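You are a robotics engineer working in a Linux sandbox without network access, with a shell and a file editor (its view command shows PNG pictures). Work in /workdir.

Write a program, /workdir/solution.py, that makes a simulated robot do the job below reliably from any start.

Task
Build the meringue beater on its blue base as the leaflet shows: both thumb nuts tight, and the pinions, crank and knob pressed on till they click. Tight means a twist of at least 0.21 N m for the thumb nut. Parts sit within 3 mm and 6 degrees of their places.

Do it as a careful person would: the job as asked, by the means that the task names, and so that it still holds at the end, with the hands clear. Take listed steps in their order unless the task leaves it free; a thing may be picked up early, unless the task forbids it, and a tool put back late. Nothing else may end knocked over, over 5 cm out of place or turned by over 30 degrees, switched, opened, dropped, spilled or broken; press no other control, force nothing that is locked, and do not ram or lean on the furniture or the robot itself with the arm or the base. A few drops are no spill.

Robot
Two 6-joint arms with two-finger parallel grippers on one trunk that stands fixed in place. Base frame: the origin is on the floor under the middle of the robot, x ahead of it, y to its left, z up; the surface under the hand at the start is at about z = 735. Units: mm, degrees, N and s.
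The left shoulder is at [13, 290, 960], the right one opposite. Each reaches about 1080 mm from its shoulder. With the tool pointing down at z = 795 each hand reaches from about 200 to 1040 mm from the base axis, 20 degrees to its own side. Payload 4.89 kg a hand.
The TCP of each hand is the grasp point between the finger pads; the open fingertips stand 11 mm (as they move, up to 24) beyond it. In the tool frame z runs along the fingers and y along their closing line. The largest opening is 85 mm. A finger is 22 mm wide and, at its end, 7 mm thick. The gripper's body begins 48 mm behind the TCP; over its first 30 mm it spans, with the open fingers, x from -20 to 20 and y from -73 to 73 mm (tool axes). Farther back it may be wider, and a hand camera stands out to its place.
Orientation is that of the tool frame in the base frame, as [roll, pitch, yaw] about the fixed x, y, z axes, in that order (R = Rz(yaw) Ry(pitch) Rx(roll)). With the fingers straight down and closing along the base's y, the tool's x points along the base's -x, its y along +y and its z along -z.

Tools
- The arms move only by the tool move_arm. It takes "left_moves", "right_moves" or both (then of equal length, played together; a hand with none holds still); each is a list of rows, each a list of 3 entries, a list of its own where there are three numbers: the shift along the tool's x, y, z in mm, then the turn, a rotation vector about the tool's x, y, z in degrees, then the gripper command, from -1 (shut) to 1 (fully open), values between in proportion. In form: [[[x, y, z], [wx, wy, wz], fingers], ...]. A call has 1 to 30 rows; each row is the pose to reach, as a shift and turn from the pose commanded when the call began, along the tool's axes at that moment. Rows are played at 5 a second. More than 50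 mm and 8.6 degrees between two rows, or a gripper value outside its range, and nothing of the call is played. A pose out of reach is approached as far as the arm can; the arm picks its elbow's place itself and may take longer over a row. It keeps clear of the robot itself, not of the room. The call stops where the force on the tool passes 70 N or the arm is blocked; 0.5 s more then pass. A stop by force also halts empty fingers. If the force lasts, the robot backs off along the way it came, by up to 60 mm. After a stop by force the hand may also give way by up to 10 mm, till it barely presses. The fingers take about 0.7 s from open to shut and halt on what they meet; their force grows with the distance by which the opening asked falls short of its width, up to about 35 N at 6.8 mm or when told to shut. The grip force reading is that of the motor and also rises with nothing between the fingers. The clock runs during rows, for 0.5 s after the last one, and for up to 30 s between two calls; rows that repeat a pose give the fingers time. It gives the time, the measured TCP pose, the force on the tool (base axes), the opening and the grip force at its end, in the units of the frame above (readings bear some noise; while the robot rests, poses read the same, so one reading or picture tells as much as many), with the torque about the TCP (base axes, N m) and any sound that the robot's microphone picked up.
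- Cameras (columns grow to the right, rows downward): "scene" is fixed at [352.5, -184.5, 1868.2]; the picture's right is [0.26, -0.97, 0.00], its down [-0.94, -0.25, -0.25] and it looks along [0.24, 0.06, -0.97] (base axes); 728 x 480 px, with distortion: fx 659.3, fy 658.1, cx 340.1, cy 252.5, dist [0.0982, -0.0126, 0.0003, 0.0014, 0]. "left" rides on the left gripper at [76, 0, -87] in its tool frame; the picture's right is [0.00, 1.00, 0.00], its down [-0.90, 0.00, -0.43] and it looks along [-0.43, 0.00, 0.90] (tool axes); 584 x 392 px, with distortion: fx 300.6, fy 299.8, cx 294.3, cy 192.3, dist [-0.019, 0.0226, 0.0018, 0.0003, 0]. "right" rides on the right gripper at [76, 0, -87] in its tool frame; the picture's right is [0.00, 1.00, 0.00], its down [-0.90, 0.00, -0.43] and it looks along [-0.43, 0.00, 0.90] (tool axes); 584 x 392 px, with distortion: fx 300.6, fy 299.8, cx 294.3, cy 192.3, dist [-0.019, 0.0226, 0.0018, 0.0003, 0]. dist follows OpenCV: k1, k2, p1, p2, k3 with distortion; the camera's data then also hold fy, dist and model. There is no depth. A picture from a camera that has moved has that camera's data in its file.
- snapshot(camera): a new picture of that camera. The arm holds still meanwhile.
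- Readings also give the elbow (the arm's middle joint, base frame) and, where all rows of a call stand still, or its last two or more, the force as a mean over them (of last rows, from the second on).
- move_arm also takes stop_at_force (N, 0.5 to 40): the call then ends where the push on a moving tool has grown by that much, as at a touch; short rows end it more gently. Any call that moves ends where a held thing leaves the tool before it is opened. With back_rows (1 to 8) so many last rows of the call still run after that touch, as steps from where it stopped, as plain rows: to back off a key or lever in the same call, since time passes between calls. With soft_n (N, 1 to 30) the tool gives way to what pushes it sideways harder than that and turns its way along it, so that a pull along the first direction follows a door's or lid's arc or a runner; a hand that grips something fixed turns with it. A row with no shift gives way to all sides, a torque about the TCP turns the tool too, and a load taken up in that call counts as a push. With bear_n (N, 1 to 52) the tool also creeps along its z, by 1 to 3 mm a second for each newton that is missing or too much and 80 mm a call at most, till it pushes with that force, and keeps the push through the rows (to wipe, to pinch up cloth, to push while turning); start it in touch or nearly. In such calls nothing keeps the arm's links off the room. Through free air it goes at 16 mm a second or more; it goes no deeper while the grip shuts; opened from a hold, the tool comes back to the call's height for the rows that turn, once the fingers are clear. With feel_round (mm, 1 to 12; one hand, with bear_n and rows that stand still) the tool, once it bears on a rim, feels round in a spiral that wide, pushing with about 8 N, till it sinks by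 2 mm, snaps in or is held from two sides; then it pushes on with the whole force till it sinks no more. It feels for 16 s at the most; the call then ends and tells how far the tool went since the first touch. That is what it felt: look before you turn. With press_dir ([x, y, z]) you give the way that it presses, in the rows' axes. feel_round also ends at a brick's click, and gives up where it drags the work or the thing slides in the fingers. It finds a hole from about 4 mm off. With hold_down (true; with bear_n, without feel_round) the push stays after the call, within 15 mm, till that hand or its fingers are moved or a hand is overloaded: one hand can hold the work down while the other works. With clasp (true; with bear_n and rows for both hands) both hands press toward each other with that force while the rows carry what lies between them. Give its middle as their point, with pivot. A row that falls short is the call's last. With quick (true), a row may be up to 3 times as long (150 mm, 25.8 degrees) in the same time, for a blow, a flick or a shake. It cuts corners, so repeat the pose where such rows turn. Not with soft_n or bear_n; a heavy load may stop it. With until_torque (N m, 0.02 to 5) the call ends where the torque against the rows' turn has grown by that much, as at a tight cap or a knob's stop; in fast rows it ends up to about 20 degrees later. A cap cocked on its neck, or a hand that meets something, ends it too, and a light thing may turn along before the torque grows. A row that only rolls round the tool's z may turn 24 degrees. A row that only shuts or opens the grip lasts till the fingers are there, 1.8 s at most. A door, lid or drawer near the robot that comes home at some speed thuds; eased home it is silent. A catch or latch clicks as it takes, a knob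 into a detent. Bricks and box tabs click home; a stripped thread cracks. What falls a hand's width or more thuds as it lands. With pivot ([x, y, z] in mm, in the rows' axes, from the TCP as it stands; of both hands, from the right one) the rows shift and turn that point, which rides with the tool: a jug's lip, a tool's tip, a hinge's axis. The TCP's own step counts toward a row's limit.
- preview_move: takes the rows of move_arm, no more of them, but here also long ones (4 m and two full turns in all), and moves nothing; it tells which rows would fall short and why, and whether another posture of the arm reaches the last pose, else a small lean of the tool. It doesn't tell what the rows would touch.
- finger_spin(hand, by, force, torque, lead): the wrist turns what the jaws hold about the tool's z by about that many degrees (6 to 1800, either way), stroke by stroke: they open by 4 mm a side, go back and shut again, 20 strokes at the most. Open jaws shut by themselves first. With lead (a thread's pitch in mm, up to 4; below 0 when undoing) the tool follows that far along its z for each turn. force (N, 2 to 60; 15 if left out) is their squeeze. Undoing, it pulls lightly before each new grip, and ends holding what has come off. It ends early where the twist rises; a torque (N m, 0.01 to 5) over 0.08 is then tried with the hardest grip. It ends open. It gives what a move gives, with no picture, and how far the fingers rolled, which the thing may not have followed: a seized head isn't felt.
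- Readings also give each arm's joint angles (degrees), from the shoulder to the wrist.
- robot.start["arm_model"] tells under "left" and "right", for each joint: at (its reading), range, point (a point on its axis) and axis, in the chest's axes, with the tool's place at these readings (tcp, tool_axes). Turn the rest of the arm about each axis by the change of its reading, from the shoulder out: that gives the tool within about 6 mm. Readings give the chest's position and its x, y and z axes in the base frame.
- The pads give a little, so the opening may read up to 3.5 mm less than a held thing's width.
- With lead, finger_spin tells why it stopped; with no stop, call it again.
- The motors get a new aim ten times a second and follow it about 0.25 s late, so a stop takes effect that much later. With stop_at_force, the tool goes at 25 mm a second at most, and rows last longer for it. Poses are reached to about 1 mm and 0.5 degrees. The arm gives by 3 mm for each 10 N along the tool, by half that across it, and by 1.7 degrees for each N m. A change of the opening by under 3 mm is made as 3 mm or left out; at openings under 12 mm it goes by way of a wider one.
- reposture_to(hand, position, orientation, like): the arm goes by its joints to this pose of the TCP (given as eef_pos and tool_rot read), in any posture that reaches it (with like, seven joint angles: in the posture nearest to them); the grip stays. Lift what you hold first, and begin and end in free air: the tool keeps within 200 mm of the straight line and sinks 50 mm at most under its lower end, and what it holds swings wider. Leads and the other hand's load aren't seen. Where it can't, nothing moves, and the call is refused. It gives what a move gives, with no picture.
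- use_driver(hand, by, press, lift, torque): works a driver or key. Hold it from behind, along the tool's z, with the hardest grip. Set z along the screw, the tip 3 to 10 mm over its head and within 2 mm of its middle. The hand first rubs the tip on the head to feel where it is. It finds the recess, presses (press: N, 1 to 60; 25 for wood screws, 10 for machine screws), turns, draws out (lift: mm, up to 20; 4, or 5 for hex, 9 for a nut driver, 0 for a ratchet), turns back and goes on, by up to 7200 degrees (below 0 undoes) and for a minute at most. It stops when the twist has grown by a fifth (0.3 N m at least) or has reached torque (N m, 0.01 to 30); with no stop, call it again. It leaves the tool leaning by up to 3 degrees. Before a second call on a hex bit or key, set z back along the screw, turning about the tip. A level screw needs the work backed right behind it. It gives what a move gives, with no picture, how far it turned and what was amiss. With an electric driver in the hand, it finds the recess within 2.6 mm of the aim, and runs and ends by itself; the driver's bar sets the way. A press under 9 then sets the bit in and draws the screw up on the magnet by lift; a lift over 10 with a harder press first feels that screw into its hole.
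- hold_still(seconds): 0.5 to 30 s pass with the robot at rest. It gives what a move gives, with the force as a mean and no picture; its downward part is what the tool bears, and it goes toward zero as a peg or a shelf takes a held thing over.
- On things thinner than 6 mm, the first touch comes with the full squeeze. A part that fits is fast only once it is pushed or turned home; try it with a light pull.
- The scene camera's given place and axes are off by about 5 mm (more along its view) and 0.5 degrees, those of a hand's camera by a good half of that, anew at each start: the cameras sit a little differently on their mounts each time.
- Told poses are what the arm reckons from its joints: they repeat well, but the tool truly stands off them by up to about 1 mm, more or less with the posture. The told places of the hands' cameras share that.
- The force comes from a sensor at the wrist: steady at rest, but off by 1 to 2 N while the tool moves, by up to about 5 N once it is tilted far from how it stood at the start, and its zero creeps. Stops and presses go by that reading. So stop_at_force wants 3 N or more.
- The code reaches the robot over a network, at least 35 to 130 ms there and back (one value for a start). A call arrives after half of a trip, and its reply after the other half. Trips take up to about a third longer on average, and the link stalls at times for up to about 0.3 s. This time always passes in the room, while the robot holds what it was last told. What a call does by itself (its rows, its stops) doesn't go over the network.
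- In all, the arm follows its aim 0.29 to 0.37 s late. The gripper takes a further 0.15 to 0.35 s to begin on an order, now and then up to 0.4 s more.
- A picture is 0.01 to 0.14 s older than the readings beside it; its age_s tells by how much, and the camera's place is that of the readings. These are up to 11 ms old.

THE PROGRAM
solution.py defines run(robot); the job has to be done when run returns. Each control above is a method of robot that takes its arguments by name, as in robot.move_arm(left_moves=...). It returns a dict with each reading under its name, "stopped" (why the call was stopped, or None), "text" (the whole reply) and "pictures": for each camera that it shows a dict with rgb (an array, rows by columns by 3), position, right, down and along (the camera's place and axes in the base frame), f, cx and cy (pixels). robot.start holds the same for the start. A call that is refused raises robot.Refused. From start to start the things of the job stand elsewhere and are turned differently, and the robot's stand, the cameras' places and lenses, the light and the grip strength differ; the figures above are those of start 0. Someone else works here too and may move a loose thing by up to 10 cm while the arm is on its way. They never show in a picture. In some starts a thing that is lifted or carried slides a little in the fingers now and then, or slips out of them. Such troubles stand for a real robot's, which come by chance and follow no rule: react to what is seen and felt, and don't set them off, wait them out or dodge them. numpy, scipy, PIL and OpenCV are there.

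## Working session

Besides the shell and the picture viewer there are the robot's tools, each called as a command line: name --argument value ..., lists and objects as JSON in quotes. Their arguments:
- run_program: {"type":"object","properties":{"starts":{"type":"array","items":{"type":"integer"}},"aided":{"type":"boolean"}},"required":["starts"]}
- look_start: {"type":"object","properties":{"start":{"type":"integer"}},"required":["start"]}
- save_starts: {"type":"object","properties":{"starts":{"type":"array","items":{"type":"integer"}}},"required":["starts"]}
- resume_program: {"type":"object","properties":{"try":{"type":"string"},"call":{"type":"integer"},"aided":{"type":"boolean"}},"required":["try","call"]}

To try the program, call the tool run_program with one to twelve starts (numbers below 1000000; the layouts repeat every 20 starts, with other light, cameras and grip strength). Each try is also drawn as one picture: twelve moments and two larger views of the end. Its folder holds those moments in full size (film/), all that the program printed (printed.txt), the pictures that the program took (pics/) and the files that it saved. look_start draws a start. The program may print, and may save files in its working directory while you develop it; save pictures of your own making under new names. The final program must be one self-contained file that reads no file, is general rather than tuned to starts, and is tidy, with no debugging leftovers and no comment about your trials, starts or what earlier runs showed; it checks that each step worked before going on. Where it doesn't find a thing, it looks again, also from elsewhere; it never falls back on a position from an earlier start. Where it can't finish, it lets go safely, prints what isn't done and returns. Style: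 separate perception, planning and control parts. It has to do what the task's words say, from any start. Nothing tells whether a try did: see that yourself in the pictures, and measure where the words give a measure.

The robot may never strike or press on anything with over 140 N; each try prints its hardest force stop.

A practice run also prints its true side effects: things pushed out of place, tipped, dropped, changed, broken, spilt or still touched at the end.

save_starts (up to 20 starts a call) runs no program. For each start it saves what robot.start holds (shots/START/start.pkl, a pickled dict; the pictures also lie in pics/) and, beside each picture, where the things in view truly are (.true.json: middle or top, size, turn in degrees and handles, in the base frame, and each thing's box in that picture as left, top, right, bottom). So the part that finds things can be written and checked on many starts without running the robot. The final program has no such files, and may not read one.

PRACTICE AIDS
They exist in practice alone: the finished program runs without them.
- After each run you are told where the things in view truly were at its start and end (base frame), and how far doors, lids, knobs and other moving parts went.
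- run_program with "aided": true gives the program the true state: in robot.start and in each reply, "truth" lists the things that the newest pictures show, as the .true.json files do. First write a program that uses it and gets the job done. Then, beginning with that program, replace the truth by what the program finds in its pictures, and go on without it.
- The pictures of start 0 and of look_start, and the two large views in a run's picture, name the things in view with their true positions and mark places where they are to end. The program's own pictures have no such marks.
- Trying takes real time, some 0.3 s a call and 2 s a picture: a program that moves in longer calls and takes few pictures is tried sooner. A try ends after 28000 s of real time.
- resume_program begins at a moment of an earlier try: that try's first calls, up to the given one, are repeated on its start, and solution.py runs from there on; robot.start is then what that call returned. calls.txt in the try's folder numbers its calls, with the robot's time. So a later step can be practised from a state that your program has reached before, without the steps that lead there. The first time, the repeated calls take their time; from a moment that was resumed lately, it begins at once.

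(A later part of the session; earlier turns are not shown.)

```bash
cd /workdir && cat src/30_vision.py src/35_survey.py
```

```text
# ----------------------------------------------------------------------------
# Perception, part 1: fitting the edges of a known shape to pictures
# ----------------------------------------------------------------------------

NOMINAL_MOUNT = shift(76, 0, -87) @ turn(-19.97, -20.0, 88.41)
RAY_STEPS = np.r_[np.arange(0.9, 10, 0.9), np.arange(10, 50, 2.5), np.arange(50, 230, 5)]


def in_sight(eye, points, bodies):
    """Which points have no opaque body between them and the eye."""
    seen, sight = np.ones(len(points), bool), unit(eye - points)
    for body in bodies:
        if body.kind is JAR:
            continue
        offset = body.middle - points
        along = np.maximum((offset * sight).sum(1), 0)
        near = seen & (norm(offset - sight * along[:, None]) < body.kind.shape.size / 2)
        if near.any():
            rays = points[near, None] + sight[near, None] * RAY_STEPS[:, None]
            seen[near] = body.distance(rays.reshape(-1, 3), 1.0).reshape(near.sum(), -1).min(1) > -0.3
    return seen


class Picture:
    """A picture from a hand's camera, with the camera's true pose."""

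    def __init__(self, data, tool, mount, opening):
        self.data, self.tool, self.camera, self.opening = data, tool, tool @ mount, opening
        rgb = data['rgb'].astype(np.float32)
        self.height, self.width = rgb.shape[:2]
        self.image = cv2.GaussianBlur(rgb, (0, 0), 0.7) * np.float32(110 / max(np.median(rgb[:220]), 20))

    @property
    def eye(self):
        return self.camera[:3, 3]

    def project(self, points):
        local = (points - self.eye) @ self.camera[:3, :3]
        depth = np.maximum(local[..., 2], 1.0)
        x, y = np.clip(local[..., 0] / depth, -2, 2), np.clip(local[..., 1] / depth, -2, 2)
        k1, k2, p1, p2, k3 = self.data['dist']
        r = x * x + y * y
        scale = 1 + r * (k1 + r * (k2 + r * k3))
        return np.stack([self.data['cx'] + self.data['f'] * (x * scale + 2 * p1 * x * y + p2 * (r + 2 * x * x)),
                         self.data['cy'] + self.data['fy'] * (y * scale + p1 * (r + 2 * y * y) + 2 * p2 * x * y)], -1)

    def contains(self, pixels, margin=3):
        return ((pixels >= margin) & (pixels <= (self.width - 1 - margin, self.height - 1 - margin))).all(-1)

    def sample(self, layer, pixels, how=cv2.INTER_LINEAR):
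        pixels = np.asarray(pixels, np.float32)
        return cv2.remap(layer, pixels[..., 0], pixels[..., 1], how, borderMode=cv2.BORDER_REPLICATE)

    @cached_property
    def unmasked(self):
        """1 at the pixels that the fingers leave free, 0 elsewhere."""
        mask = np.ones((self.height, self.width), np.float32)
        for corners in finger_blocks(self.opening):
            outline = cv2.convexHull(self.project(apply(self.tool, corners)).astype(np.float32))
            cv2.fillConvexPoly(mask, np.round(outline).astype(np.int32), 0)
        return cv2.erode(mask, np.ones((5, 5), np.uint8))

    def visible(self, points, bodies):
        """Which points lie in the picture and behind neither the fingers nor the given bodies."""
        pixels = self.project(points)
        seen = self.contains(pixels) & (self.sample(self.unmasked, pixels[None])[0] > 0.5)
        seen[seen] = in_sight(self.eye, points[seen], bodies)
        return seen

    @cached_property
    def ridges(self):
        """Thin bright lines, as on the jar."""
        bright = self.image[..., 1:].mean(2)
        return bright - cv2.morphologyEx(bright, cv2.MORPH_OPEN, np.ones((7, 7), np.uint8))

    @cached_property
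    def directions(self):
        """At each pixel, the doubled direction of an edge there, as a vector of length below one."""
        gx, gy = (cv2.Sobel(self.image, cv2.CV_32F, *order) / 8 for order in ((1, 0), (0, 1)))
        xx, yy, xy = (cv2.GaussianBlur((a * b).sum(2), (0, 0), 0.7) for a, b in ((gx, gx), (gy, gy), (gx, gy)))
        return np.dstack([xx - yy, 2 * xy]) / (xx + yy + 30)[..., None]

    def normals(self, points, tangents):
        pixels = self.project(points)
        along = unit(self.project(points + 0.1 * tangents) - pixels)
        return pixels, along[:, ::-1] * (1, -1)

    def find_edges(self, pixels, normals, reach, ridge=False):
        """How far along each normal the best edge lies, and a weight for it."""
        offsets = np.arange(-reach - 1, reach + 1.01, 0.25)
        line = pixels[:, None] + normals[:, None] * offsets[:, None]
        side = normals[:, None, ::-1] * (0.7, -0.7)
        layer = self.ridges if ridge else self.image
        profile = sum(self.sample(layer, line + k * side, cv2.INTER_CUBIC) for k in (-1, 0, 1)) / 3
        strength = profile[:, 2:-2] if ridge else norm(profile[:, 4:] - profile[:, :-4])
        offsets = offsets[3:-3]
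        before, here, after = strength[:, :-2], strength[:, 1:-1], strength[:, 2:]
        merit = np.where((here >= before) & (here > after), np.minimum(here, 25 + here / 4), 0)
        merit = merit * np.exp(-(offsets / reach) ** 2)
        rows, best = np.arange(len(pixels)), merit.argmax(1)
        a, b, c = before[rows, best], here[rows, best], after[rows, best]
        offset = offsets[best] + 0.125 * (a - c) / np.minimum(a - 2 * b + c, -1e-6)
        return np.clip(offset, -reach, reach), (merit[rows, best] > 4) * np.minimum(b / 20, 1)


def outline_in(picture, kind, T, others=(), limit=600):
    """Those edge points of a thing at T that the picture shows, and their directions, in its own frame."""
    points, tangents = kind.shape.edges(apply(inverse(T), picture.eye))
    keep = np.unique(np.linspace(0, len(points) - 1, min(len(points), limit)).astype(int))
    points, tangents = points[keep], tangents[keep]
    seen = picture.visible(apply(T, points), [Body(kind, T)] + list(others))
    return points[seen], tangents[seen]


def edge_rows(picture, points, tangents, centre, reach, ridge=False):
    """Least-squares rows: how a shift and a turn about `centre` would move points onto their edges."""
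    pixels, normals = picture.normals(points, tangents)
    offset, weight = picture.find_edges(pixels, normals, reach, ridge)
    slope = np.stack([((picture.project(points + 0.05 * axis) - pixels) * normals).sum(1) / 0.05
                      for axis in np.eye(3)], 1)
    return np.c_[slope, np.radians(np.cross(points - centre, slope))], offset, weight


def robust_step(rows, offset, weight, reach, stiffness, pull):
    """The step that best meets the edges, outliers aside, against a prior that pulls back."""
    step = np.zeros(6)
    for width in (reach, reach / 2, reach / 3):
        w = weight / (1 + ((offset - rows @ step) / width) ** 2) ** 2 / 0.7 ** 2
        step = np.linalg.solve(rows.T @ (rows * w[:, None]) + stiffness, rows.T @ (w * offset) + stiffness @ pull)
    return step


def fit(bodies, pictures, freedom, others=(), reaches=(4, 3, 2, 1.5, 1.5), axes=np.eye(3), centre=None):
    """The motion that best lays the bodies, as one rigid group, on the pictures' edges.

    freedom: how far they may be off, as three shifts and three turns along `axes`."""
    frame = np.kron(np.eye(2), axes)
    stiffness = frame @ np.diag(1 / np.maximum(freedom, 1e-3) ** 2) @ frame.T
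    centre = bodies[0].middle if centre is None else centre
    motion, outlines = pose(), []
    for index, reach in enumerate(reaches):
        if index % 2 == 0:
            moved = [Body(b.kind, motion @ b.pose) for b in bodies]
            outlines = [(picture, body, *outline_in(picture, body.kind, now.pose,
                                                    [b for b in moved if b is not now] + list(others)))
                        for picture in pictures for body, now in zip(bodies, moved)]
        here = apply(motion, centre)
        found = [edge_rows(picture, apply(motion @ body.pose, points), tangents @ (motion @ body.pose)[:3, :3].T,
                           here, reach, body.kind is JAR)
                 for picture, body, points, tangents in outlines if len(points)]
        if not found:
            break
        pull = -np.r_[here - centre, rotation_vector(motion)]
        step = robust_step(*(np.concatenate(column) for column in zip(*found)), reach, stiffness, pull)
        motion = shift(*step[:3]) @ about(here, turn(*step[3:])) @ motion
    return motion


def agreement(directions, normals):
    """How well each row of sampled edge directions agrees with the expected normals."""
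    nx, ny = normals.T
    return (directions[..., 0] * (nx * nx - ny * ny) + directions[..., 1] * 2 * nx * ny).mean(1)


def edge_scores(picture, kind, T, others=(), shifts=np.zeros((1, 3)), blur=0.0, limit=600):
    """How well the picture's edges bear out the thing at each shift from T, and from how many points."""
    points, tangents = outline_in(picture, kind, T, others, limit)
    if len(points) < 8:
        return np.zeros(len(shifts)), 0
    points = apply(T, points)
    pixels, normals = picture.normals(points, tangents @ T[:3, :3].T)
    slopes = np.stack([picture.project(points + axis) - pixels for axis in np.eye(3)])
    pixels = pixels + np.tensordot(shifts, slopes, 1)
    layer = picture.ridges if kind is JAR else picture.directions
    values = picture.sample(cv2.GaussianBlur(layer, (0, 0), blur) if blur else layer, pixels)
    if kind is JAR:
        return (values / (values + 10)).mean(1), len(points)
    return agreement(values, normals), len(points)


def support(kind, T, pictures, others=()):
    """How well the pictures bear out the thing at T: about 0 where it is not, up to 1."""
    found = [edge_scores(picture, kind, T, others) for picture in pictures]
    return sum(score[0] * count for score, count in found) / (sum(count for _, count in found) + 10)


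def search(kind, T, pictures, others, radius, turns=(0,), step=1.5, keep=1):
    """The best poses among level shifts and turns of T, by the pictures' edges."""
    grid = np.arange(-int(radius / step), int(radius / step) + 1) * step
    shifts = np.array([(x, y, 0) for x in grid for y in grid if np.hypot(x, y) <= radius + 1e-6])
    results = []
    for angle in turns:
        turned = about(apply(T, kind.shape.middle), turn(z=angle)) @ T
        found = [edge_scores(picture, kind, turned, others, shifts, 0.8, 260) for picture in pictures]
        scores = sum(score * count for score, count in found) / (sum(count for _, count in found) + 10)
        results.append((scores.max(), shift(*shifts[scores.argmax()]) @ turned))
    return [T for _, T in sorted(results, key=lambda result: -result[0])[:keep]]


def pad_edges():
    """Points and directions of the edges of the fully open finger pads, in the tool frame."""
    segments = [((11, 43.96, -24), (11, 43.96, 6)), ((11, 49.04, -24), (11, 49.04, 0)),
                ((-11, 42.56, -22), (-11, 42.56, 5)), ((-6, 42.56, 10.93), (6, 42.56, 10.93)),
                ((11, 44.6, 7.28), (11, 48.4, 7.28)), ((11, 44.6, -26.59), (11, 48.4, -26.59))]
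    points, tangents = [], []
    for segment, count in zip(segments, (16, 14, 16, 10, 8, 8)):
        for side in (1, -1):
            a, b = np.array(segment) * (1, side, 1)
            points.append(np.linspace(a, b, count))
            tangents.append(np.tile(unit(b - a), (count, 1)))
    return np.vstack(points), np.vstack(tangents)


def find_mount(shots):
    """The camera's true pose on its hand, from how the open finger pads show in its pictures,
    and the share of the pads' edges that bear it out."""
    data = dict(shots[0], rgb=np.mean([shot['rgb'] for shot in shots], axis=0))
    picture = Picture(data, pose(), NOMINAL_MOUNT, FULL_OPENING)
    points, tangents = pad_edges()
    offsets = np.array(list(product(np.arange(-10, 10.1, 0.8), repeat=3)))
    scores = agreement(picture.sample(cv2.GaussianBlur(picture.directions, (0, 0), 1.5),
                                      picture.project(points - offsets[:, None])), picture.normals(points, tangents)[1])
    stiffness = np.diag(1 / np.array([4, 4, 4, 0.3, 0.3, 0.3]) ** 2)
    results = []
    for offset in offsets[np.argsort(-scores)[:60:5]]:
        picture.camera = shift(*offset) @ NOMINAL_MOUNT
        for reach in (5, 4, 3, 2, 1.5, 1.5, 1.5):
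            rows, miss, weight = edge_rows(picture, points, tangents, picture.eye, reach)
            pull = np.r_[picture.eye - NOMINAL_MOUNT[:3, 3], rotation_vector(picture.camera @ inverse(NOMINAL_MOUNT))]
            step = robust_step(rows, miss, 4 * weight, reach, stiffness, pull)
            picture.camera = shift(*-step[:3]) @ about(picture.eye, turn(*-step[3:])) @ picture.camera
        results.append((picture.camera, float((weight * (np.abs(miss) < 0.4)).mean())))
    return max(results, key=lambda result: result[1])
# ----------------------------------------------------------------------------
# Perception, part 2: finding the bench and the things on it
# ----------------------------------------------------------------------------

CELL = 2.0
WHOLE_AREA = np.array([(200.0, -760.0), (1300.0, 760.0)])


def ramp(values, low, high):
    return np.clip((values - low) / (high - low), 0, 1)


def colour_layers(picture, wood):
    """How much each pixel has of each colour, judged against the log colour of the bench's wood."""
    red, green, blue = np.moveaxis(np.log(picture.image + 6) - wood, 2, 0)
    cool, fresh = blue - red - 0.16 * ramp(green, 0.25, 0.6), green - red     # sunlit wood looks paler
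    blueness = ramp(cool, 0.55, 0.8)
    return {'blue': blueness, 'red': ramp(-fresh, 0.17, 0.3), 'yellow': ramp(fresh - 0.45 * cool, 0.07, 0.15),
            'grey': ramp(cool, 0.2, 0.38) * (1 - blueness), 'foreign': ramp(cool, 0.15, 0.3),
            'glass': picture.ridges / (picture.ridges + 10), 'wood': green, 'rough': green}


def wood_colour(picture):
    """The log colour of the bench in a picture: the median of its warmer pixels."""
    pixels = np.log(picture.image[::3, ::3][picture.unmasked[::3, ::3] > 0] + 6)
    cool, fresh = pixels[:, 2] - pixels[:, 0], pixels[:, 1] - pixels[:, 0]
    warm = (cool < -0.33) & (fresh > -0.45) & (np.abs(fresh - 0.42 * cool) < 0.1)
    return np.median(pixels[warm], axis=0) if warm.sum() > 300 else np.median(pixels, axis=0) + (0.2, 0, -0.3)


def cover(picture, points):
    """The pixels within the convex outline of points, with a narrow margin."""
    local = (points - picture.eye) @ picture.camera[:3, :3]
    local, data = local[local[:, 2] > 20], picture.data
    mask = np.zeros((picture.height, picture.width), np.uint8)
    if len(local) > 2:
        pixels = local[:, :2] / local[:, 2:] * (data['f'], data['fy']) + (data['cx'], data['cy'])
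        outline = cv2.convexHull(np.round(pixels).astype(np.int32))
        cv2.polylines(cv2.fillConvexPoly(mask, outline, 1), [outline], True, 1, 3)
    return mask > 0


class Overview:
    """Pictures laid together on level planes over an area of the bench. Rows run along y."""

    def __init__(self, pictures, low, high):
        self.pictures, self.corner = pictures, np.array(low, float)
        self.blocks = np.ceil((high - self.corner) / (4 * CELL)).astype(int)
        self.layers = [colour_layers(picture, wood_colour(picture)) for picture in pictures]
        self.heights = [np.where(picture.unmasked > 0, -100, 1000).astype(np.float32) for picture in pictures]

    def point(self, row, column):
        return self.corner + CELL * (np.array([column, row]) + 0.5)

    def confine(self, bench):
        """Leaves out the pixels that show what lies beyond the bench."""
        x, y = np.meshgrid(*np.linspace(bench.low + 15, bench.high - 15, 60).T)
        for picture, heights in zip(self.pictures, self.heights):
            heights[~cover(picture, np.c_[x.ravel(), y.ravel(), np.full(x.size, BENCH_Z)])] = 1000

    def hide(self, body):
        """Notes how high a known body stands at the pixels that show it."""
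        for (picture, heights), lump in product(zip(self.pictures, self.heights), body.kind.shape.lumps):
            if body.kind is not JAR:
                points = apply(body.pose, lump)
                pixels = cover(picture, points)
                heights[pixels] = np.maximum(heights[pixels], points[:, 2].max() - BENCH_Z)

    def plane(self, colour, level):
        """The mean of a colour over the pictures at a height, and where any picture shows that plane."""
        x, y = np.meshgrid(*(self.corner[i] + 4 * CELL * (np.arange(self.blocks[i]) + 0.5) for i in (0, 1)))
        points = np.dstack([x, y, np.full_like(x, BENCH_Z + level)])
        tallest = 200 if level > 60 else 0      # high planes pass in front of most known bodies
        total, weights = 0.0, 1e-6
        for picture, layers, heights in zip(self.pictures, self.layers, self.heights):
            sight = picture.eye - points
            worth = (400 / norm(sight)) ** 2 * unit(sight)[..., 2].clip(0, 1) ** 2
            worth *= sight @ picture.camera[:3, 2] < 0
            pixels, worth = (cv2.resize(grid.astype(np.float32), None, fx=4, fy=4)
                             for grid in (picture.project(points), worth))
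            free = picture.contains(pixels) & (picture.sample(heights, pixels, cv2.INTER_NEAREST) < tallest)
            values = picture.sample(layers[colour], pixels)
            if colour == 'wood':
                values = off_grain(values)
            elif colour == 'rough':
                values, free = against_grain(values), cv2.erode(free.astype(np.uint8), np.ones((5, 3), np.uint8))
            total, weights = total + worth * free * values, weights + worth * free
        return (total / weights).astype(np.float32), weights > 0.02


def off_grain(brightness):
    """How far the brightness departs from that of the wood's grain, which runs down the columns."""
    coarse = cv2.resize(brightness, None, fx=1, fy=0.25, interpolation=cv2.INTER_AREA)
    grain = cv2.resize(median_filter(coarse, size=(15, 1)), brightness.shape[::-1])
    return np.clip((brightness - grain) / 0.2, -1, 1)


def against_grain(brightness):
    """How much the brightness changes along the wood's grain."""
    return ramp(np.abs(cv2.Sobel(brightness, cv2.CV_32F, 0, 1)) / (8 * CELL), 0.004, 0.02)


@dataclass
class Bench:
    """The corners of the bench's top. Walls may stand at its sides and its back."""
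    low: np.ndarray
    high: np.ndarray

    def to_edge(self, points):
        return np.minimum(points[..., :2] - self.low, self.high - points[..., :2]).min(-1)

    def to_walls(self, points):
        return np.minimum(points[..., 1] - self.low[1], (self.high - points[..., :2]).min(-1)) + 8


def find_bench(overview):
    foreign, seen = overview.plane('foreign', 0)
    wood = seen & (foreign < 0.5)
    limits = []
    for axis in (0, 1):
        kept = wood.sum(axis) >= 0.2 * seen.sum(axis)
        runs, _ = label(kept)
        inside = np.flatnonzero(runs == np.bincount(runs, wood.sum(axis) * kept).argmax())
        limits.append(inside[[0, -1]])
    return Bench(*(overview.point(row, column) for column, row in zip(*limits)))


@lru_cache(maxsize=None)
def stencil(kind, rest):
    """Weights that add up the colour on a resting thing and take off the colour round it."""
    halo = 9.0 if kind.colour == 'rough' else 0.0
    reach = norm(apply(rest.pose, kind.shape.skin)[:, :2]).max() + halo + 12
    span = np.arange(-int(reach / CELL), int(reach / CELL) + 1) * CELL
    x, y = np.meshgrid(span, span)
    body = Body(kind, rest.pose)
    gap = np.min([body.distance(np.c_[x.ravel(), y.ravel(), np.full(x.size, rest.level + dz)], 1.0)
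                  for dz in np.linspace(-2, rest.depth, 3 + int(rest.depth / 4))], 0)
    apart = cv2.distanceTransform((gap >= 0.4).reshape(x.shape).astype(np.uint8), cv2.DIST_L2, 5) * CELL
    inside, around = apart <= halo / 2, (apart > halo + 2.5) & (apart < halo + 9)
    return (inside / inside.sum() - around / around.sum()).astype(np.float32)


def candidates(overview, kind, rest, count):
    """Poses at which the colours suggest a thing that rests in the given way, with their scores."""
    plane, _ = overview.plane(kind.colour, rest.level)
    weights = stencil(kind, rest)
    middle = (len(weights) - 1) / 2
    step = np.clip(np.degrees(3.5 / middle), 4, 20)
    turns = np.arange(0, rest.period, step) if rest.period > 60 else [0]
    best, angle = np.full((2, *plane.shape), -1, np.float32), np.zeros((2, *plane.shape))
    for degrees in turns:
        turned = cv2.warpAffine(weights, cv2.getRotationMatrix2D((middle, middle), -degrees, 1), weights.shape)
        score, half = cv2.filter2D(plane, -1, turned, borderType=cv2.BORDER_REPLICATE), int(degrees >= 180)
        angle[half][score > best[half]] = degrees
        best[half] = np.maximum(best[half], score)
    found, apart = [], max(9, int(middle / 2.5))
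    for _ in range(count):
        half, row, column = np.unravel_index(best.argmax(), best.shape)
        T = shift(*overview.point(row, column), BENCH_Z) @ turn(z=angle[half, row, column]) @ rest.pose
        found.append((float(best.max()), T))
        best[half, max(row - apart, 0):row + apart + 1, max(column - apart, 0):column + apart + 1] = -1
    return found


def nearest_pictures(pictures, body, others, count=3):
    """The pictures that show most of a body."""
    skin = apply(body.pose, body.kind.shape.skin[::len(body.kind.shape.skin) // 40 + 1])
    worth = np.array([picture.visible(skin, others).mean() / norm(picture.eye - body.middle) for picture in pictures])
    return [pictures[i] for i in np.argsort(-worth)[:count] if worth[i] > 0.25 * worth.max()]


def resting_freedom(kind, T):
    """How far a thing that rests on the bench may be off a pose. A lying whisk may be propped up."""
    return np.array([4, 4, 1, 3, 3, 6] if kind is WHISK and tilt(T) > 20 else [4, 4, 0.15, 0.1, 0.1, 6])


def settle(kind, T, pictures, others, radius=6.0, turns=(0,)):
    """The pose near T at which a thing on the bench best fits the pictures, and its support."""
    fits = []
    for guess in search(kind, T, pictures, others, radius, turns, keep=2):
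        fitted = fit([Body(kind, guess)], pictures, resting_freedom(kind, T), others) @ guess
        fits.append((support(kind, fitted, pictures, others), fitted))
    return max(fits, key=lambda result: result[0])


def overlaps(body, others):
    """Whether a body would lie in another one."""
    for other in others:
        for a, b in ((body, other), (other, body)):
            if (b.distance(apply(a.pose, a.kind.shape.skin), 0) < 0.5).mean() > 0.12:
                return True
    return False


def detect(overview, kind, others):
    """Scores and poses of things of this kind that the pictures may show, the best first."""
    rough = [(score, T, rest) for rest in kind.rests for score, T in candidates(overview, kind, rest, 6)]
    rough = sorted((item for item in rough if not overlaps(Body(kind, item[1]), others)), key=lambda item: -item[0])
    found = []
    for score, T, rest in rough[:8]:
        pictures = nearest_pictures(overview.pictures, Body(kind, T), others)
        if not pictures or score < 0.5 * rough[0][0] and sum(total > kind.sure for total, _ in found) >= kind.count:
            continue
        span = np.degrees(4 / (len(stencil(kind, rest)) * CELL / 2))
        turns = np.linspace(-2 * span, 2 * span, 5) if rest.period > 60 else np.arange(0, rest.period or 1, 6)
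        if kind.colour == 'rough':
            turns = np.arange(0, rest.period or 1, 20)
        backing, T = settle(kind, T, pictures, others, 10 if kind.colour == 'rough' else 6, turns)
        found.append((score + backing, T))
    return sorted(found, key=lambda item: -item[0])


def front_evidence(base, pictures, others):
    """Above zero where the white FRONT label shows on the base's -y side, below zero on the other."""
    x, y = (grid.ravel() for grid in np.meshgrid(np.arange(-36, 36.1, 1.5), np.arange(58, 62.6, 1.5)))
    evidence = 0.0
    for side in (-1, 1):
        points, contrasts = apply(base.pose, np.c_[x, side * y, np.full(len(x), 15.0)]), []
        for picture in pictures:
            seen = picture.visible(points, [base] + others)
            red = np.log(picture.sample(picture.image, picture.project(points)[None])[0, :, 0] + 6)
            text, plain = red[seen & (np.abs(x) < 14)], red[seen & (np.abs(x) > 21)]
            if min(len(text), len(plain)) > 30:
                contrasts.append(text.mean() - np.median(plain))
        evidence -= side * (np.median(contrasts) - 0.12 if contrasts else 0)
    return evidence
```

```bash
cd /workdir && cat src/37_scene.py src/40_planning.py src/45_moves.py src/50_control.py
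```

```text
# ----------------------------------------------------------------------------
# Perception, part 3: keeping track of where everything is
# ----------------------------------------------------------------------------

SEARCH_ORDER = (LEAFLET, BASE, DECK, RACK, SEAL, GEAR, BRIDGE, JAR, NUT, PINION, WHISK, CRANK, BLOCK, KNOB)
MOVED_BY = 110.0            # someone may move a thing this far


class Scene:
    """What is believed about the bench and the things on it."""

    def __init__(self):
        self.bench = Bench(*WHOLE_AREA)
        self.bodies = []
        self.built = {}     # the body that fills each step so far

    def all(self, kind):
        return [body for body in self.bodies if body.kind is kind]

    def lacks(self, kind):
        return len(self.all(kind)) < kind.count

    def others(self, body):
        carrier = BRIDGE_REST if body.kind is BRIDGE else None
        return [other for other in self.bodies if other is not body and other.kind is not carrier]

    @property
    def base(self):
        return self.all(BASE)[0]

    @property
    def beater(self):
        return [self.base, *self.built.values()]

    @property
    def floor(self):
        """The height to stay above while a tall thing has not been found."""
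        return BENCH_Z + max([kind.shape.bounds[1][2] for kind in (BASE, JAR, WHISK, RACK) if self.lacks(kind)] + [0])

    def put(self, body, T):
        """Notes that a loose body has been seen at T."""
        body.pose = T
        if body not in self.bodies:
            self.bodies.append(body)
        if body.kind is BRIDGE and T[2, 3] > BENCH_Z + 10:
            self.bodies = [other for other in self.bodies if other.kind is not BRIDGE_REST]
            self.bodies.append(Body(BRIDGE_REST, T @ shift(z=-16)))

    def move_beater(self, motion):
        for body in self.beater:
            body.pose = motion @ body.pose

    def seat(self, step):
        """The pose that a step's part has in the beater as it stands."""
        T = self.base.pose @ shift(*step.seat)
        if step.host:
            host_seat = next(other.seat for other in STEPS if other.name == step.host)
            T[:2, 3] = apply(self.built[step.host].pose, np.subtract(step.seat, host_seat))[:2]
        return T

    def overview(self, pictures, low, high, known):
        """The pictures laid over an area, with the known bodies left out."""
        overview = Overview(pictures, np.maximum(low, self.bench.low), np.minimum(high, self.bench.high))
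        if not self.lacks(LEAFLET):
            overview.confine(self.bench)
        for body in known:
            overview.hide(body)
        return overview


def find_near(scene, body, pictures, others):
    """The pose at which the pictures show a body on the bench near its last place, or None."""
    reach = MOVED_BY + body.kind.shape.size / 2
    overview = scene.overview(pictures, body.middle[:2] - reach, body.middle[:2] + reach, others)
    found = [T for score, T in detect(overview, body.kind, others)
             if score >= body.kind.sure and not overlaps(Body(body.kind, T), others)]
    return found[0] if found else None


def refit_loose(scene, body, picture, earlier):
    """The small motion that brings a loose body onto a new picture, or None if it is not there."""
    others = scene.others(body)
    backing, T = settle(body.kind, body.pose, [picture], others, radius=4.5)
    if backing < 0.25 or norm(Body(body.kind, T).middle - body.middle) > 4:
        return None
    return fit([Body(body.kind, T)], [picture] + earlier, resting_freedom(body.kind, T), others) @ T @ inverse(body.pose)


def track_beater(scene, pictures, host=None):
    """Fits the beater, and then one of its parts, to the pictures. Returns whether it is there."""
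    base = scene.base
    scene.move_beater(shift(*base.pose[:2, 3], BENCH_Z) @ turn(z=heading(base.pose)) @ inverse(base.pose))
    loose = [body for body in scene.bodies if body not in scene.beater]
    firm = [body for body in scene.beater if body.kind in (BASE, DECK, BRIDGE)]
    rest = [body for body in scene.bodies if body not in firm]
    motion = fit(firm, pictures, np.array([2, 2, 0.6, 0.05, 0.05, 1.5]), rest, reaches=(6, 4, 3, 2, 1.5, 1.5))
    moved = [Body(body.kind, motion @ body.pose) for body in scene.beater]
    backing = max(support(body.kind, body.pose, pictures, [b for b in moved if b is not body] + loose)
                  for body in moved if body.kind in (BASE, DECK))
    if backing < 0.4:
        return False
    scene.move_beater(motion)
    if host:
        host.pose = refit_built(scene, host, pictures, np.array([1, 1, 0.3, 0.3, 0.3, 6 if host.kind is CRANK else 0.5]))
    return True


def find_beater(scene, pictures):
    """Finds the beater anew after it has been moved. Returns whether that worked."""
    base = scene.base
    loose = [body for body in scene.bodies if body not in scene.beater]
    reach = MOVED_BY + base.kind.shape.size / 2
    overview = scene.overview(pictures, base.middle[:2] - reach, base.middle[:2] + reach, loose)
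    for _, T in detect(overview, BASE, loose)[:3]:
        turned = heading(T) - heading(base.pose)
        motion = T @ turn(z=wrap(turned, 180) - turned) @ inverse(base.pose)
        scene.move_beater(motion)
        if track_beater(scene, pictures):
            return True
        scene.move_beater(inverse(motion))
    return False


def refit_built(scene, body, pictures, freedom):
    """The pose that the pictures give for a part in the beater."""
    others, T = scene.others(body), body.pose
    centre = apply(T, (0, 0, 118 if body.kind is WHISK else body.kind.shape.middle[2]))
    if body.kind.round and body.kind.rests[0].period:
        T = search(body.kind, T, pictures, others, 1.5, np.arange(0, body.kind.rests[0].period, 3))[0]
    return fit([Body(body.kind, T)], pictures, freedom, others, centre=centre) @ T


def seen_in_hand(picture, kind, held, grip_point):
    """The pose in the tool frame at which a picture shows a held part, which may have slid or swung."""
    T, across = picture.tool @ held, picture.tool[:3, 1]
    centre = apply(T, grip_point)
    slides = np.outer(np.arange(0, 10.1, 0.5), -unit(UP - across * across[2]))
    best = (-np.inf, T)
    for swing in (0, -3, 3, -6, 6, -10, 10, -15, 15, -20, 20):
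        swung = about(centre, turn(*(swing * across))) @ T
        scores = edge_scores(picture, kind, swung, (), slides, 0.8, 300)[0] - 0.01 * norm(slides) - 0.004 * abs(swing)
        best = max(best, (scores.max(), shift(*slides[scores.argmax()]) @ swung), key=lambda option: option[0])
    motion = fit([Body(kind, best[1])], [picture], np.array([0.8, 0.2, 0.8, 0.2, 1.5, 0.3]),
                 reaches=(3, 2, 1.5, 1.5), axes=picture.tool[:3, :3], centre=centre)
    return inverse(picture.tool) @ motion @ best[1]
# ----------------------------------------------------------------------------
# Planning, part 1: what an arm reaches and what it would touch
# ----------------------------------------------------------------------------

ROW_SHIFT, ROW_TURN = 46.0, 8.0
FAR = 60.0                  # gaps wider than this all count the same
TRAVEL_HEIGHT = 235.0       # long ways pass this far above the bench
BACK_OFF = 60.0             # the hand comes and goes this far along its fingers


class Arm:
    """An arm's kinematics. Its six coordinates are the azimuth of its plane, the wrist's radius and
    height in that plane, the tool's elevation in the plane and sway out of it, and the tool's roll."""

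    UPPER_ARM, FOREARM, OFFSET, WRIST, HAND, STRETCH = 425.0, 392.0, 134.0, 100.0, 242.0, 806.0
    RADII = np.array([62, 52, 62, 52, 62, 50, 50, 52, 54, 56, 70], float)

    def __init__(self, side):
        self.side = side
        self.root = np.array([60.0, 420.0 * side, 960.0])

    @staticmethod
    def axes(azimuth, elevation):
        """Outward along the plane, across it, and along the middle link of the wrist."""
        out = np.stack([np.cos(azimuth), np.sin(azimuth), np.zeros_like(azimuth)], -1)
        return out, np.cross(UP, out), np.cos(elevation)[:, None] * out + np.sin(elevation)[:, None] * UP

    def coordinates(self, tools):
        x, z = tools[:, :3, 0], tools[:, :3, 2]
        d = tools[:, :3, 3] - self.HAND * z - self.root
        azimuth = np.arctan2(d[:, 1], d[:, 0]) + np.arcsin(self.side * self.OFFSET / np.maximum(norm(d[:, :2]), 135))
        elevation = np.arctan2(z[:, 0] * np.cos(azimuth) + z[:, 1] * np.sin(azimuth), -z[:, 2])
        out, across, link = self.axes(azimuth, elevation)
        wrist = d - self.WRIST * link
        sway = np.arcsin(np.clip((z * across).sum(1), -1, 1))
        roll = np.arctan2((x * np.cross(z, link)).sum(1), -(x * link).sum(1))
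        return np.c_[np.degrees(azimuth), (wrist * out).sum(1), wrist[:, 2], np.degrees([elevation, sway, roll]).T]

    def tools(self, q):
        out, across, link = self.axes(np.radians(q[:, 0]), np.radians(q[:, 3]))
        sway, roll = np.radians(q[:, 4:5]), np.radians(q[:, 5:6])
        z = np.cos(sway) * np.cross(across, link) + np.sin(sway) * across
        x = np.sin(roll) * np.cross(z, link) - np.cos(roll) * link
        tools = np.tile(np.eye(4), (len(q), 1, 1))
        tools[:, :3, :3] = np.stack([x, np.cross(z, x), z], -1)
        tools[:, :3, 3] = (self.root + q[:, 1:2] * out + q[:, 2:3] * UP - self.side * self.OFFSET * across
                           + self.WRIST * link + self.HAND * z)
        return tools

    def reaches(self, q):
        stretch = np.hypot(q[:, 1], q[:, 2])
        return ((stretch <= self.STRETCH + 1.5) & (stretch > 240) & (q[:, 1] > 60) & (-self.side * q[:, 0] < 55)
                & (q[:, 3] > -56) & (q[:, 3] < 85) & (np.abs(q[:, 4]) < 58) & (np.abs(q[:, 5]) < 168))

    def effort(self, q):
        """How awkward postures are."""
        stretch = np.hypot(q[:, 1], q[:, 2])
        return (np.maximum(stretch - 760, 0) / 40 + stretch / 1000 + (q[:, 5] / 150) ** 4
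                + np.maximum(-q[:, 3], 0) / 40 + np.abs(q[:, 4]) / 60)

    def balls(self, q):
        """The middles of balls, of sizes RADII, that cover the wrist and the forearm."""
        out, across, link = self.axes(np.radians(q[:, 0]), np.radians(q[:, 3]))
        stretch = np.hypot(q[:, 1], q[:, 2])
        cosine = (self.UPPER_ARM ** 2 + stretch ** 2 - self.FOREARM ** 2) / (2 * self.UPPER_ARM * stretch)
        rise = (np.arctan2(q[:, 2], q[:, 1]) + np.arccos(np.clip(cosine, -1, 1)))[:, None]
        elbow = self.root + self.UPPER_ARM * (np.cos(rise) * out + np.sin(rise) * UP)
        first = self.root + q[:, 1:2] * out + q[:, 2:3] * UP
        second = first - self.side * self.OFFSET * across
        third = second + self.WRIST * link
        return np.stack([third, (second + third) / 2, second, (first + second) / 2, first]
                        + [first + t * (elbow - first) for t in np.linspace(1 / 6, 1, 6)], 1)

    def drawn_in(self, q):
        """The postures with the wrist drawn in as far as the arm's length demands."""
        radius = np.minimum(q[:, 1], np.sqrt(np.maximum(self.STRETCH ** 2 - q[:, 2] ** 2, 0)))
        return np.c_[q[:, 0], radius, q[:, 2:]]


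@lru_cache(maxsize=None)
def hand_balls(opening):
    """Balls (x, y, z, radius) in the tool frame that cover the gripper and its camera."""
    y, tip = opening / 2, fingertip(opening)
    finger = [(x, y + t, tip - back, 0) for x in np.linspace(-PAD_WIDTH / 2, PAD_WIDTH / 2, 5)
              for t in (0, PAD_THICKNESS) for back in (0, 6, 14, 24, PAD_LENGTH)]
    finger += [(0, y + 6.5, tip - back, 7.5) for back in (13, 21, 29)]
    finger += [(0, y + 17, tip - 47, 18), (0, y / 2 + 30, -60, 25), (0, 45, -84, 31), (0, 15, -70, 27)]
    body = [(0, 0, -108, 45), (0, 0, -150, 48), (0, 0, -195, 50), (82, 0, -100, 30), (50, 0, -112, 23),
            (-42, 0, -102, 31)]
    return np.vstack([finger, np.array(finger) * (1, -1, 1, 1), body])


def load_balls(kind, held):
    """The same for a thing that is held."""
    skin = kind.shape.skin[::len(kind.shape.skin) // 260 + 1]
    return np.c_[apply(held, skin), np.zeros(len(skin))]


def spread(tools, balls):
    return np.einsum('pij,nj->pni', tools[:, :3, :3], balls[:, :3]) + tools[:, None, :3, 3]


def gaps_to(bodies, points, radii):
    """For each row of balls, the least gap between them and the bodies."""
    flat, sizes = points.reshape(-1, 3), np.tile(radii, len(points))
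    least = np.full(len(flat), FAR)
    for body in bodies:
        corners = apply(body.pose, body.kind.shape.corners)
        outside = np.maximum(corners.min(0) - flat, flat - corners.max(0)).max(1)
        near = np.flatnonzero(outside - sizes < least)
        if len(near):
            least[near] = np.minimum(least[near], body.distance(flat[near]) - sizes[near])
    return least.reshape(len(points), -1).min(1)


def gaps(scene, arm, tools, opening, ignore=()):
    """At each tool pose, the arm's gap to things and walls, and to the bench; -FAR out of reach."""
    q = arm.coordinates(tools)
    ok = arm.reaches(q)
    things, bench = np.full(len(q), -FAR), np.full(len(q), -FAR)
    if ok.any():
        balls = hand_balls(round(opening))
        points = np.concatenate([spread(tools[ok], balls), arm.balls(q[ok])], 1)
        radii = np.r_[balls[:, 3], arm.RADII]
        things[ok] = np.minimum(gaps_to([b for b in scene.bodies if b not in ignore], points, radii),
                                (scene.bench.to_walls(points) - radii).min(1))
        bench[ok] = (points[..., 2] - radii).min(1) - scene.floor
    return things, bench


def load_gaps(scene, tools, load, held):
    """At each tool pose, a held body's gap to the other things and the bench."""
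    points = spread(tools, load_balls(load.kind, held))
    others = [body for body in scene.bodies if body is not load]
    return np.minimum(gaps_to(others, points, np.zeros(points.shape[1])), points[..., 2].min(1) - BENCH_Z)


def route(scene, arm, start, goal, opening, load=None, held=None):
    """Rows that lead from one tool pose to another, slowly where they pass close to something."""
    ends = np.array([start, goal])
    q_ends = arm.coordinates(ends)
    balls = np.vstack([hand_balls(round(opening))] + ([load_balls(load.kind, held)] if load else []))
    lowest = (spread(ends, balls)[..., 2] - balls[:, 3]).min(1) - BENCH_Z
    long_way = norm((goal - start)[:2, 3]) > 160
    best = None
    for top in (TRAVEL_HEIGHT, 280, 330) + ((190, 140) if long_way else (0, lowest.max(), lowest.max() + 50, 190)):
        high = q_ends + np.outer(np.maximum(top - lowest, 0), [0, 0, 1, 0, 0, 0])
        corners = [q_ends[0], high[0], high[1], q_ends[1]]
        q = np.vstack([np.linspace(a, b, int(np.abs((b - a) / (0.7, 8, 8, 2, 2, 4)).max()) + 2)
                       for a, b in zip(corners, corners[1:])])
        tools = arm.tools(arm.drawn_in(q))
        free = np.minimum(*gaps(scene, arm, tools, opening, [load]))
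        if load:
            free = np.minimum(free, load_gaps(scene, tools, load, held))
        leaving = norm(tools[:, :3, 3] - start[:3, 3]) < 25
        if free[-1] <= 0 or (free < np.where(leaving, min(free[0] - 1, 3), min(free[-1] - 1, 3))).any():
            continue
        steps = np.linalg.inv(tools[:-1]) @ tools[1:]
        stride = np.clip(6 + 0.9 * minimum_filter1d(free, 5)[1:], 6, ROW_SHIFT)
        spans = np.maximum(norm(steps[:, :3, 3]) / stride,
                           np.degrees(Rotation.from_matrix(steps[:, :3, :3]).magnitude()) / ROW_TURN)
        clock = np.r_[0, np.cumsum(spans + 1e-6)]
        cost = clock[-1] + 2 * spans[free[1:] < 15].sum() + 100 * (long_way and top < TRAVEL_HEIGHT)
        if best is None or cost < best[0]:
            best = cost, clock, tools
    if best is None:
        return None
    _, clock, tools = best
    at = np.interp(np.linspace(0, clock[-1], int(clock[-1]) + 2)[1:-1], clock, np.arange(len(clock)))
    return [blend(tools[int(i)], tools[int(i) + 1], i % 1) for i in at] + [goal]


def viewpoints(scene, arm, point, distance, marks=None, ignore=()):
    """Tool poses, the best first, from which the open hand's camera sees a point and the marks round it."""
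    azimuth = np.degrees(np.arctan2(*(point - arm.root)[1::-1]))
    sight = (turn(y=10) @ NOMINAL_MOUNT)[:3, 2]
    options = [(lean, farther, turn(z=azimuth) @ turn(y=-lean) @ turn(z=roll) @ turn(y=180))
               for lean in (0, 15, 30) for farther in (1, 1.3, 1.7) for roll in range(-150, 151, 30)]
    tools = np.array([shift(*point) @ T @ shift(*(-sight * distance * farther - NOMINAL_MOUNT[:3, 3]))
                      for _, farther, T in options])
    free = np.minimum(*gaps(scene, arm, tools, FULL_OPENING))
    costs = (np.array([lean / 20 + 4 * (farther - 1) for lean, farther, _ in options])
             + arm.effort(arm.coordinates(tools)) + np.maximum(30 - free, 0) / 8)
    chosen = [i for i in np.argsort(costs) if free[i] > 12][:24]
    marks = point[None] if marks is None else marks
    others = [body for body in scene.bodies if body not in ignore]
    for i in chosen:
        costs[i] += 12 * (1 - in_sight((tools[i] @ NOMINAL_MOUNT)[:3, 3], marks, others).mean())
    return [(costs[i], tools[i]) for i in sorted(chosen, key=lambda i: costs[i])]
# ----------------------------------------------------------------------------
# Planning, part 2: which hand takes a part how, and where it is set down between
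# ----------------------------------------------------------------------------

REGRIP_COST = 7.0


@dataclass(eq=False)
class Spot:
    """A pose for a part, and the height from which it is lowered there."""
    pose: np.ndarray
    rise: float = 20.0
    seat: bool = False
    risk: float = 0.0


@dataclass(eq=False)
class Move:
    """One carry of a part."""
    cost: float
    body: Body
    arm: Arm
    grip: Grip
    pick: np.ndarray
    spot: Spot


def stances(scene, arm, body, spot, grip, ignore=(), spins=None):
    """The cost and the tool pose of the best way to hold a part at a spot, or (inf, None)."""
    if spins is None:
        spins = np.arange(0, 360, 15) if body.kind.round else (0,)
    tools = np.array([spot.pose @ turn(z=spin) for spin in spins]) @ inverse(grip.held)
    lifted = [shift(z=spot.rise * t) @ tools for t in (0.5, 1)]
    usable = arm.reaches(arm.coordinates(tools)) & arm.reaches(arm.coordinates(lifted[1])) & (tools[:, 2, 2] < -0.4)
    tools, lifted = tools[usable], [poses[usable] for poses in lifted]
    if not len(tools):
        return np.inf, None
    ignore = [body, *ignore]
    ways = [(tools @ shift(z=-back * BACK_OFF), grip.opening) for back in (0.15, 0.35, 0.65, 1)]
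    ways += [(tools @ shift(z=fingertip(grip.width) - fingertip(grip.opening)), grip.opening), (tools, grip.width)]
    ways += [(poses, grip.width) for poses in lifted]
    found = np.array([gaps(scene, arm, poses, opening, ignore) for poses, opening in ways])
    things, bench = found[:, 0].min(0), found[:, 1].min(0)
    costs = (arm.effort(arm.coordinates(lifted[1])) + np.degrees(np.arccos(-tools[:, 2, 2].clip(-1, 1))) / 25
             + 8 * np.maximum(1 - things / 14, 0) ** 2 + np.maximum(1 - things / FAR, 0))
    costs[(things < 0.5) | (bench < 0.7)] = np.inf
    if spot.seat:
        costs += grip.lean / 12
    return costs.min(), tools[costs.argmin()]


def lifts_freely(scene, body, ignore=()):
    """Whether no loose part lies on a body, or stands where it would be brushed on the way up."""
    heights = np.r_[6, 12, np.arange(20, 150, 8)]
    points = spread(np.array([shift(z=height) for height in heights]), load_balls(body.kind, body.pose))
    others = [b for b in scene.bodies if b is not body and b not in ignore and b.kind.grips and not b.built_in]
    return (gaps_to(others, points, np.zeros(points.shape[1])) > np.where(heights < 20, 0, 4)).all()


def free_places(scene, body, count=3):
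    """Roomy points of the bench, within easy reach of both hands and apart from each other."""
    grid = np.array([(x, y, BENCH_Z) for x in np.arange(360, 900, 20.0) for y in np.arange(-420, 421, 20.0)])
    columns = grid[:, None] + np.outer([4, 12, 20, 50, 120], UP)
    room = scene.bench.to_edge(grid) - 30
    for other in scene.bodies:
        if other is not body:
            room = np.minimum(room, other.distance(columns.reshape(-1, 3)).reshape(len(grid), -1).min(1))
    low, high = body.kind.shape.bounds
    room = room - (high - low)[:2].max() / 2
    merit = np.where(room > 25, np.minimum(room, 90) - 0.12 * norm(grid[:, :2] - (560, 0)), -np.inf)
    places = []
    while len(places) < count and np.isfinite(merit.max()):
        places.append(grid[merit.argmax()])
        merit[norm(grid - places[-1]) < 150] = -np.inf
    return places


def bench_spots(scene, body):
    """Where and how a part could be set down to be taken anew."""
    spots = []
    for place in free_places(scene, body):
        for rest in body.kind.rests:
            if rest.risk is not None:
                turns = (0,) if rest.period == 0 or body.kind.round and tilt(rest.pose) < 10 else (0, 90, 180, 270)
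                spots += [Spot(shift(*place) @ turn(z=angle) @ rest.pose, risk=rest.risk) for angle in turns]
    return spots


def next_move(scene, arms, body, seat, aside=False, ignore=()):
    """The first carry of the cheapest series that brings a part to its seat, or None.
    With `aside`, that first carry ends on the bench."""
    if not lifts_freely(scene, body, ignore):
        return None
    holds = [(arm, grip) for arm in arms for grip in body.kind.grips]

    def table(spot):
        return np.array([stances(scene, arm, body, spot, grip, ignore)[0] + grip.risk / 2 for arm, grip in holds])

    here = Spot(body.pose)
    picks = table(here)
    if not np.isfinite(picks).any():
        return None
    spots, tables, onward = [seat], [table(seat)], np.zeros(1)
    if aside or (picks + tables[0]).min() > REGRIP_COST + 4:
        spots += bench_spots(scene, body)
        tables += [table(spot) for spot in spots[1:]]
        carries = (np.array(tables)[:, None] + np.array(tables)).min(2)
        carries += np.array([REGRIP_COST + spot.risk for spot in spots])[:, None]
        onward = np.r_[0, np.full(len(spots) - 1, 1000.0 if aside else np.inf)]
        for _ in range(2):
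            onward = np.minimum(onward, (carries + onward).min(1))
        if aside:
            onward[0] = np.inf
    costs = picks + np.array(tables) + onward[:, None]
    if not np.isfinite(costs).any():
        return None
    spot, hold = np.unravel_index(costs.argmin(), costs.shape)
    arm, grip = holds[hold]
    return Move(costs.min(), body, arm, grip, stances(scene, arm, body, here, grip, ignore)[1], spots[spot])


def blocker(scene, arms, body, seat):
    """The loose part that has to be moved before this one can be brought to its seat, or None."""
    near = [other for other in scene.bodies if other is not body and other.kind.grips and not other.built_in]
    near.sort(key=lambda other: gaps_to([other], apply(body.pose, body.kind.shape.skin)[None], 0)[0])
    for count in range(1, 4):
        if next_move(scene, arms, body, seat, ignore=near[:count]):
            return near[count - 1]
    return None


def plan_step(scene, arms, step):
    """The next carry toward a step of the leaflet, or None."""
    seat = Spot(scene.seat(step), step.rise, seat=True)
    parts = [body for body in scene.all(step.kind) if not body.built_in]
    moves = [move for move in (next_move(scene, arms, body, seat) for body in parts) if move]
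    if moves:
        return min(moves, key=lambda move: move.cost)
    for other in filter(None, (blocker(scene, arms, body, seat) for body in parts)):
        later = [s for s in STEPS if s.kind is other.kind][-1]
        move = next_move(scene, arms, other, Spot(scene.base.pose @ shift(*later.seat), later.rise, True), aside=True)
        if move:
            return move
    return None
# ----------------------------------------------------------------------------
# Control: one arm with its gripper and camera
# ----------------------------------------------------------------------------

ROWS_PER_CALL = 30


class Hand:
    def __init__(self, robot, name):
        self.robot, self.name = robot, name
        self.side = 1 if name == 'left' else -1
        self.mount = NOMINAL_MOUNT
        self.read(robot.start)
        self.opening = self.width

    def read(self, reply):
        self.reply = reply
        angles = reply[f'{self.name}_tool_rot']
        self.tool = pose(reply[f'{self.name}_eef_pos'], Rotation.from_euler('xyz', angles, degrees=True).as_matrix())
        self.width = reply[f'{self.name}_width']
        self.force = np.array(reply[f'{self.name}_ft_force'])
        self.torque = np.array(reply[f'{self.name}_wrist_torque'])
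        self.stopped = reply.get('stopped')
        self.heard = reply.get('heard') or ''

    def play(self, poses, **options):
        """Moves through closely spaced poses. Returns whether it got to the last one."""
        fingers = float(np.clip(2 * self.opening / 85.0 - 1, -1, 1))
        for first in range(0, len(poses), ROWS_PER_CALL):
            steps = [inverse(self.tool) @ T for T in poses[first:first + ROWS_PER_CALL]]
            rows = [[step[:3, 3].tolist(), rotation_vector(step).tolist(), fingers] for step in steps]
            self.read(self.robot.move_arm(**{f'{self.name}_moves': rows}, **options))
            if self.stopped:
                return False
        return True

    def line(self, target, step=ROW_SHIFT, settle=1, **options):
        """Moves straight to a pose, by at most `step` a row."""
        way = inverse(self.tool) @ target
        count = int(max(norm(way[:3, 3]) / step, norm(rotation_vector(way)) / ROW_TURN)) + 1
        return self.play([blend(self.tool, target, (k + 1) / count) for k in range(count)] + [target] * settle, **options)

    def set_jaws(self, opening):
        self.opening = opening
        self.play([self.tool] * 2)

    def shoot(self):
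        data = self.robot.snapshot(camera=self.name)['pictures'][self.name]
        return Picture(data, self.tool, self.mount, self.width)
```

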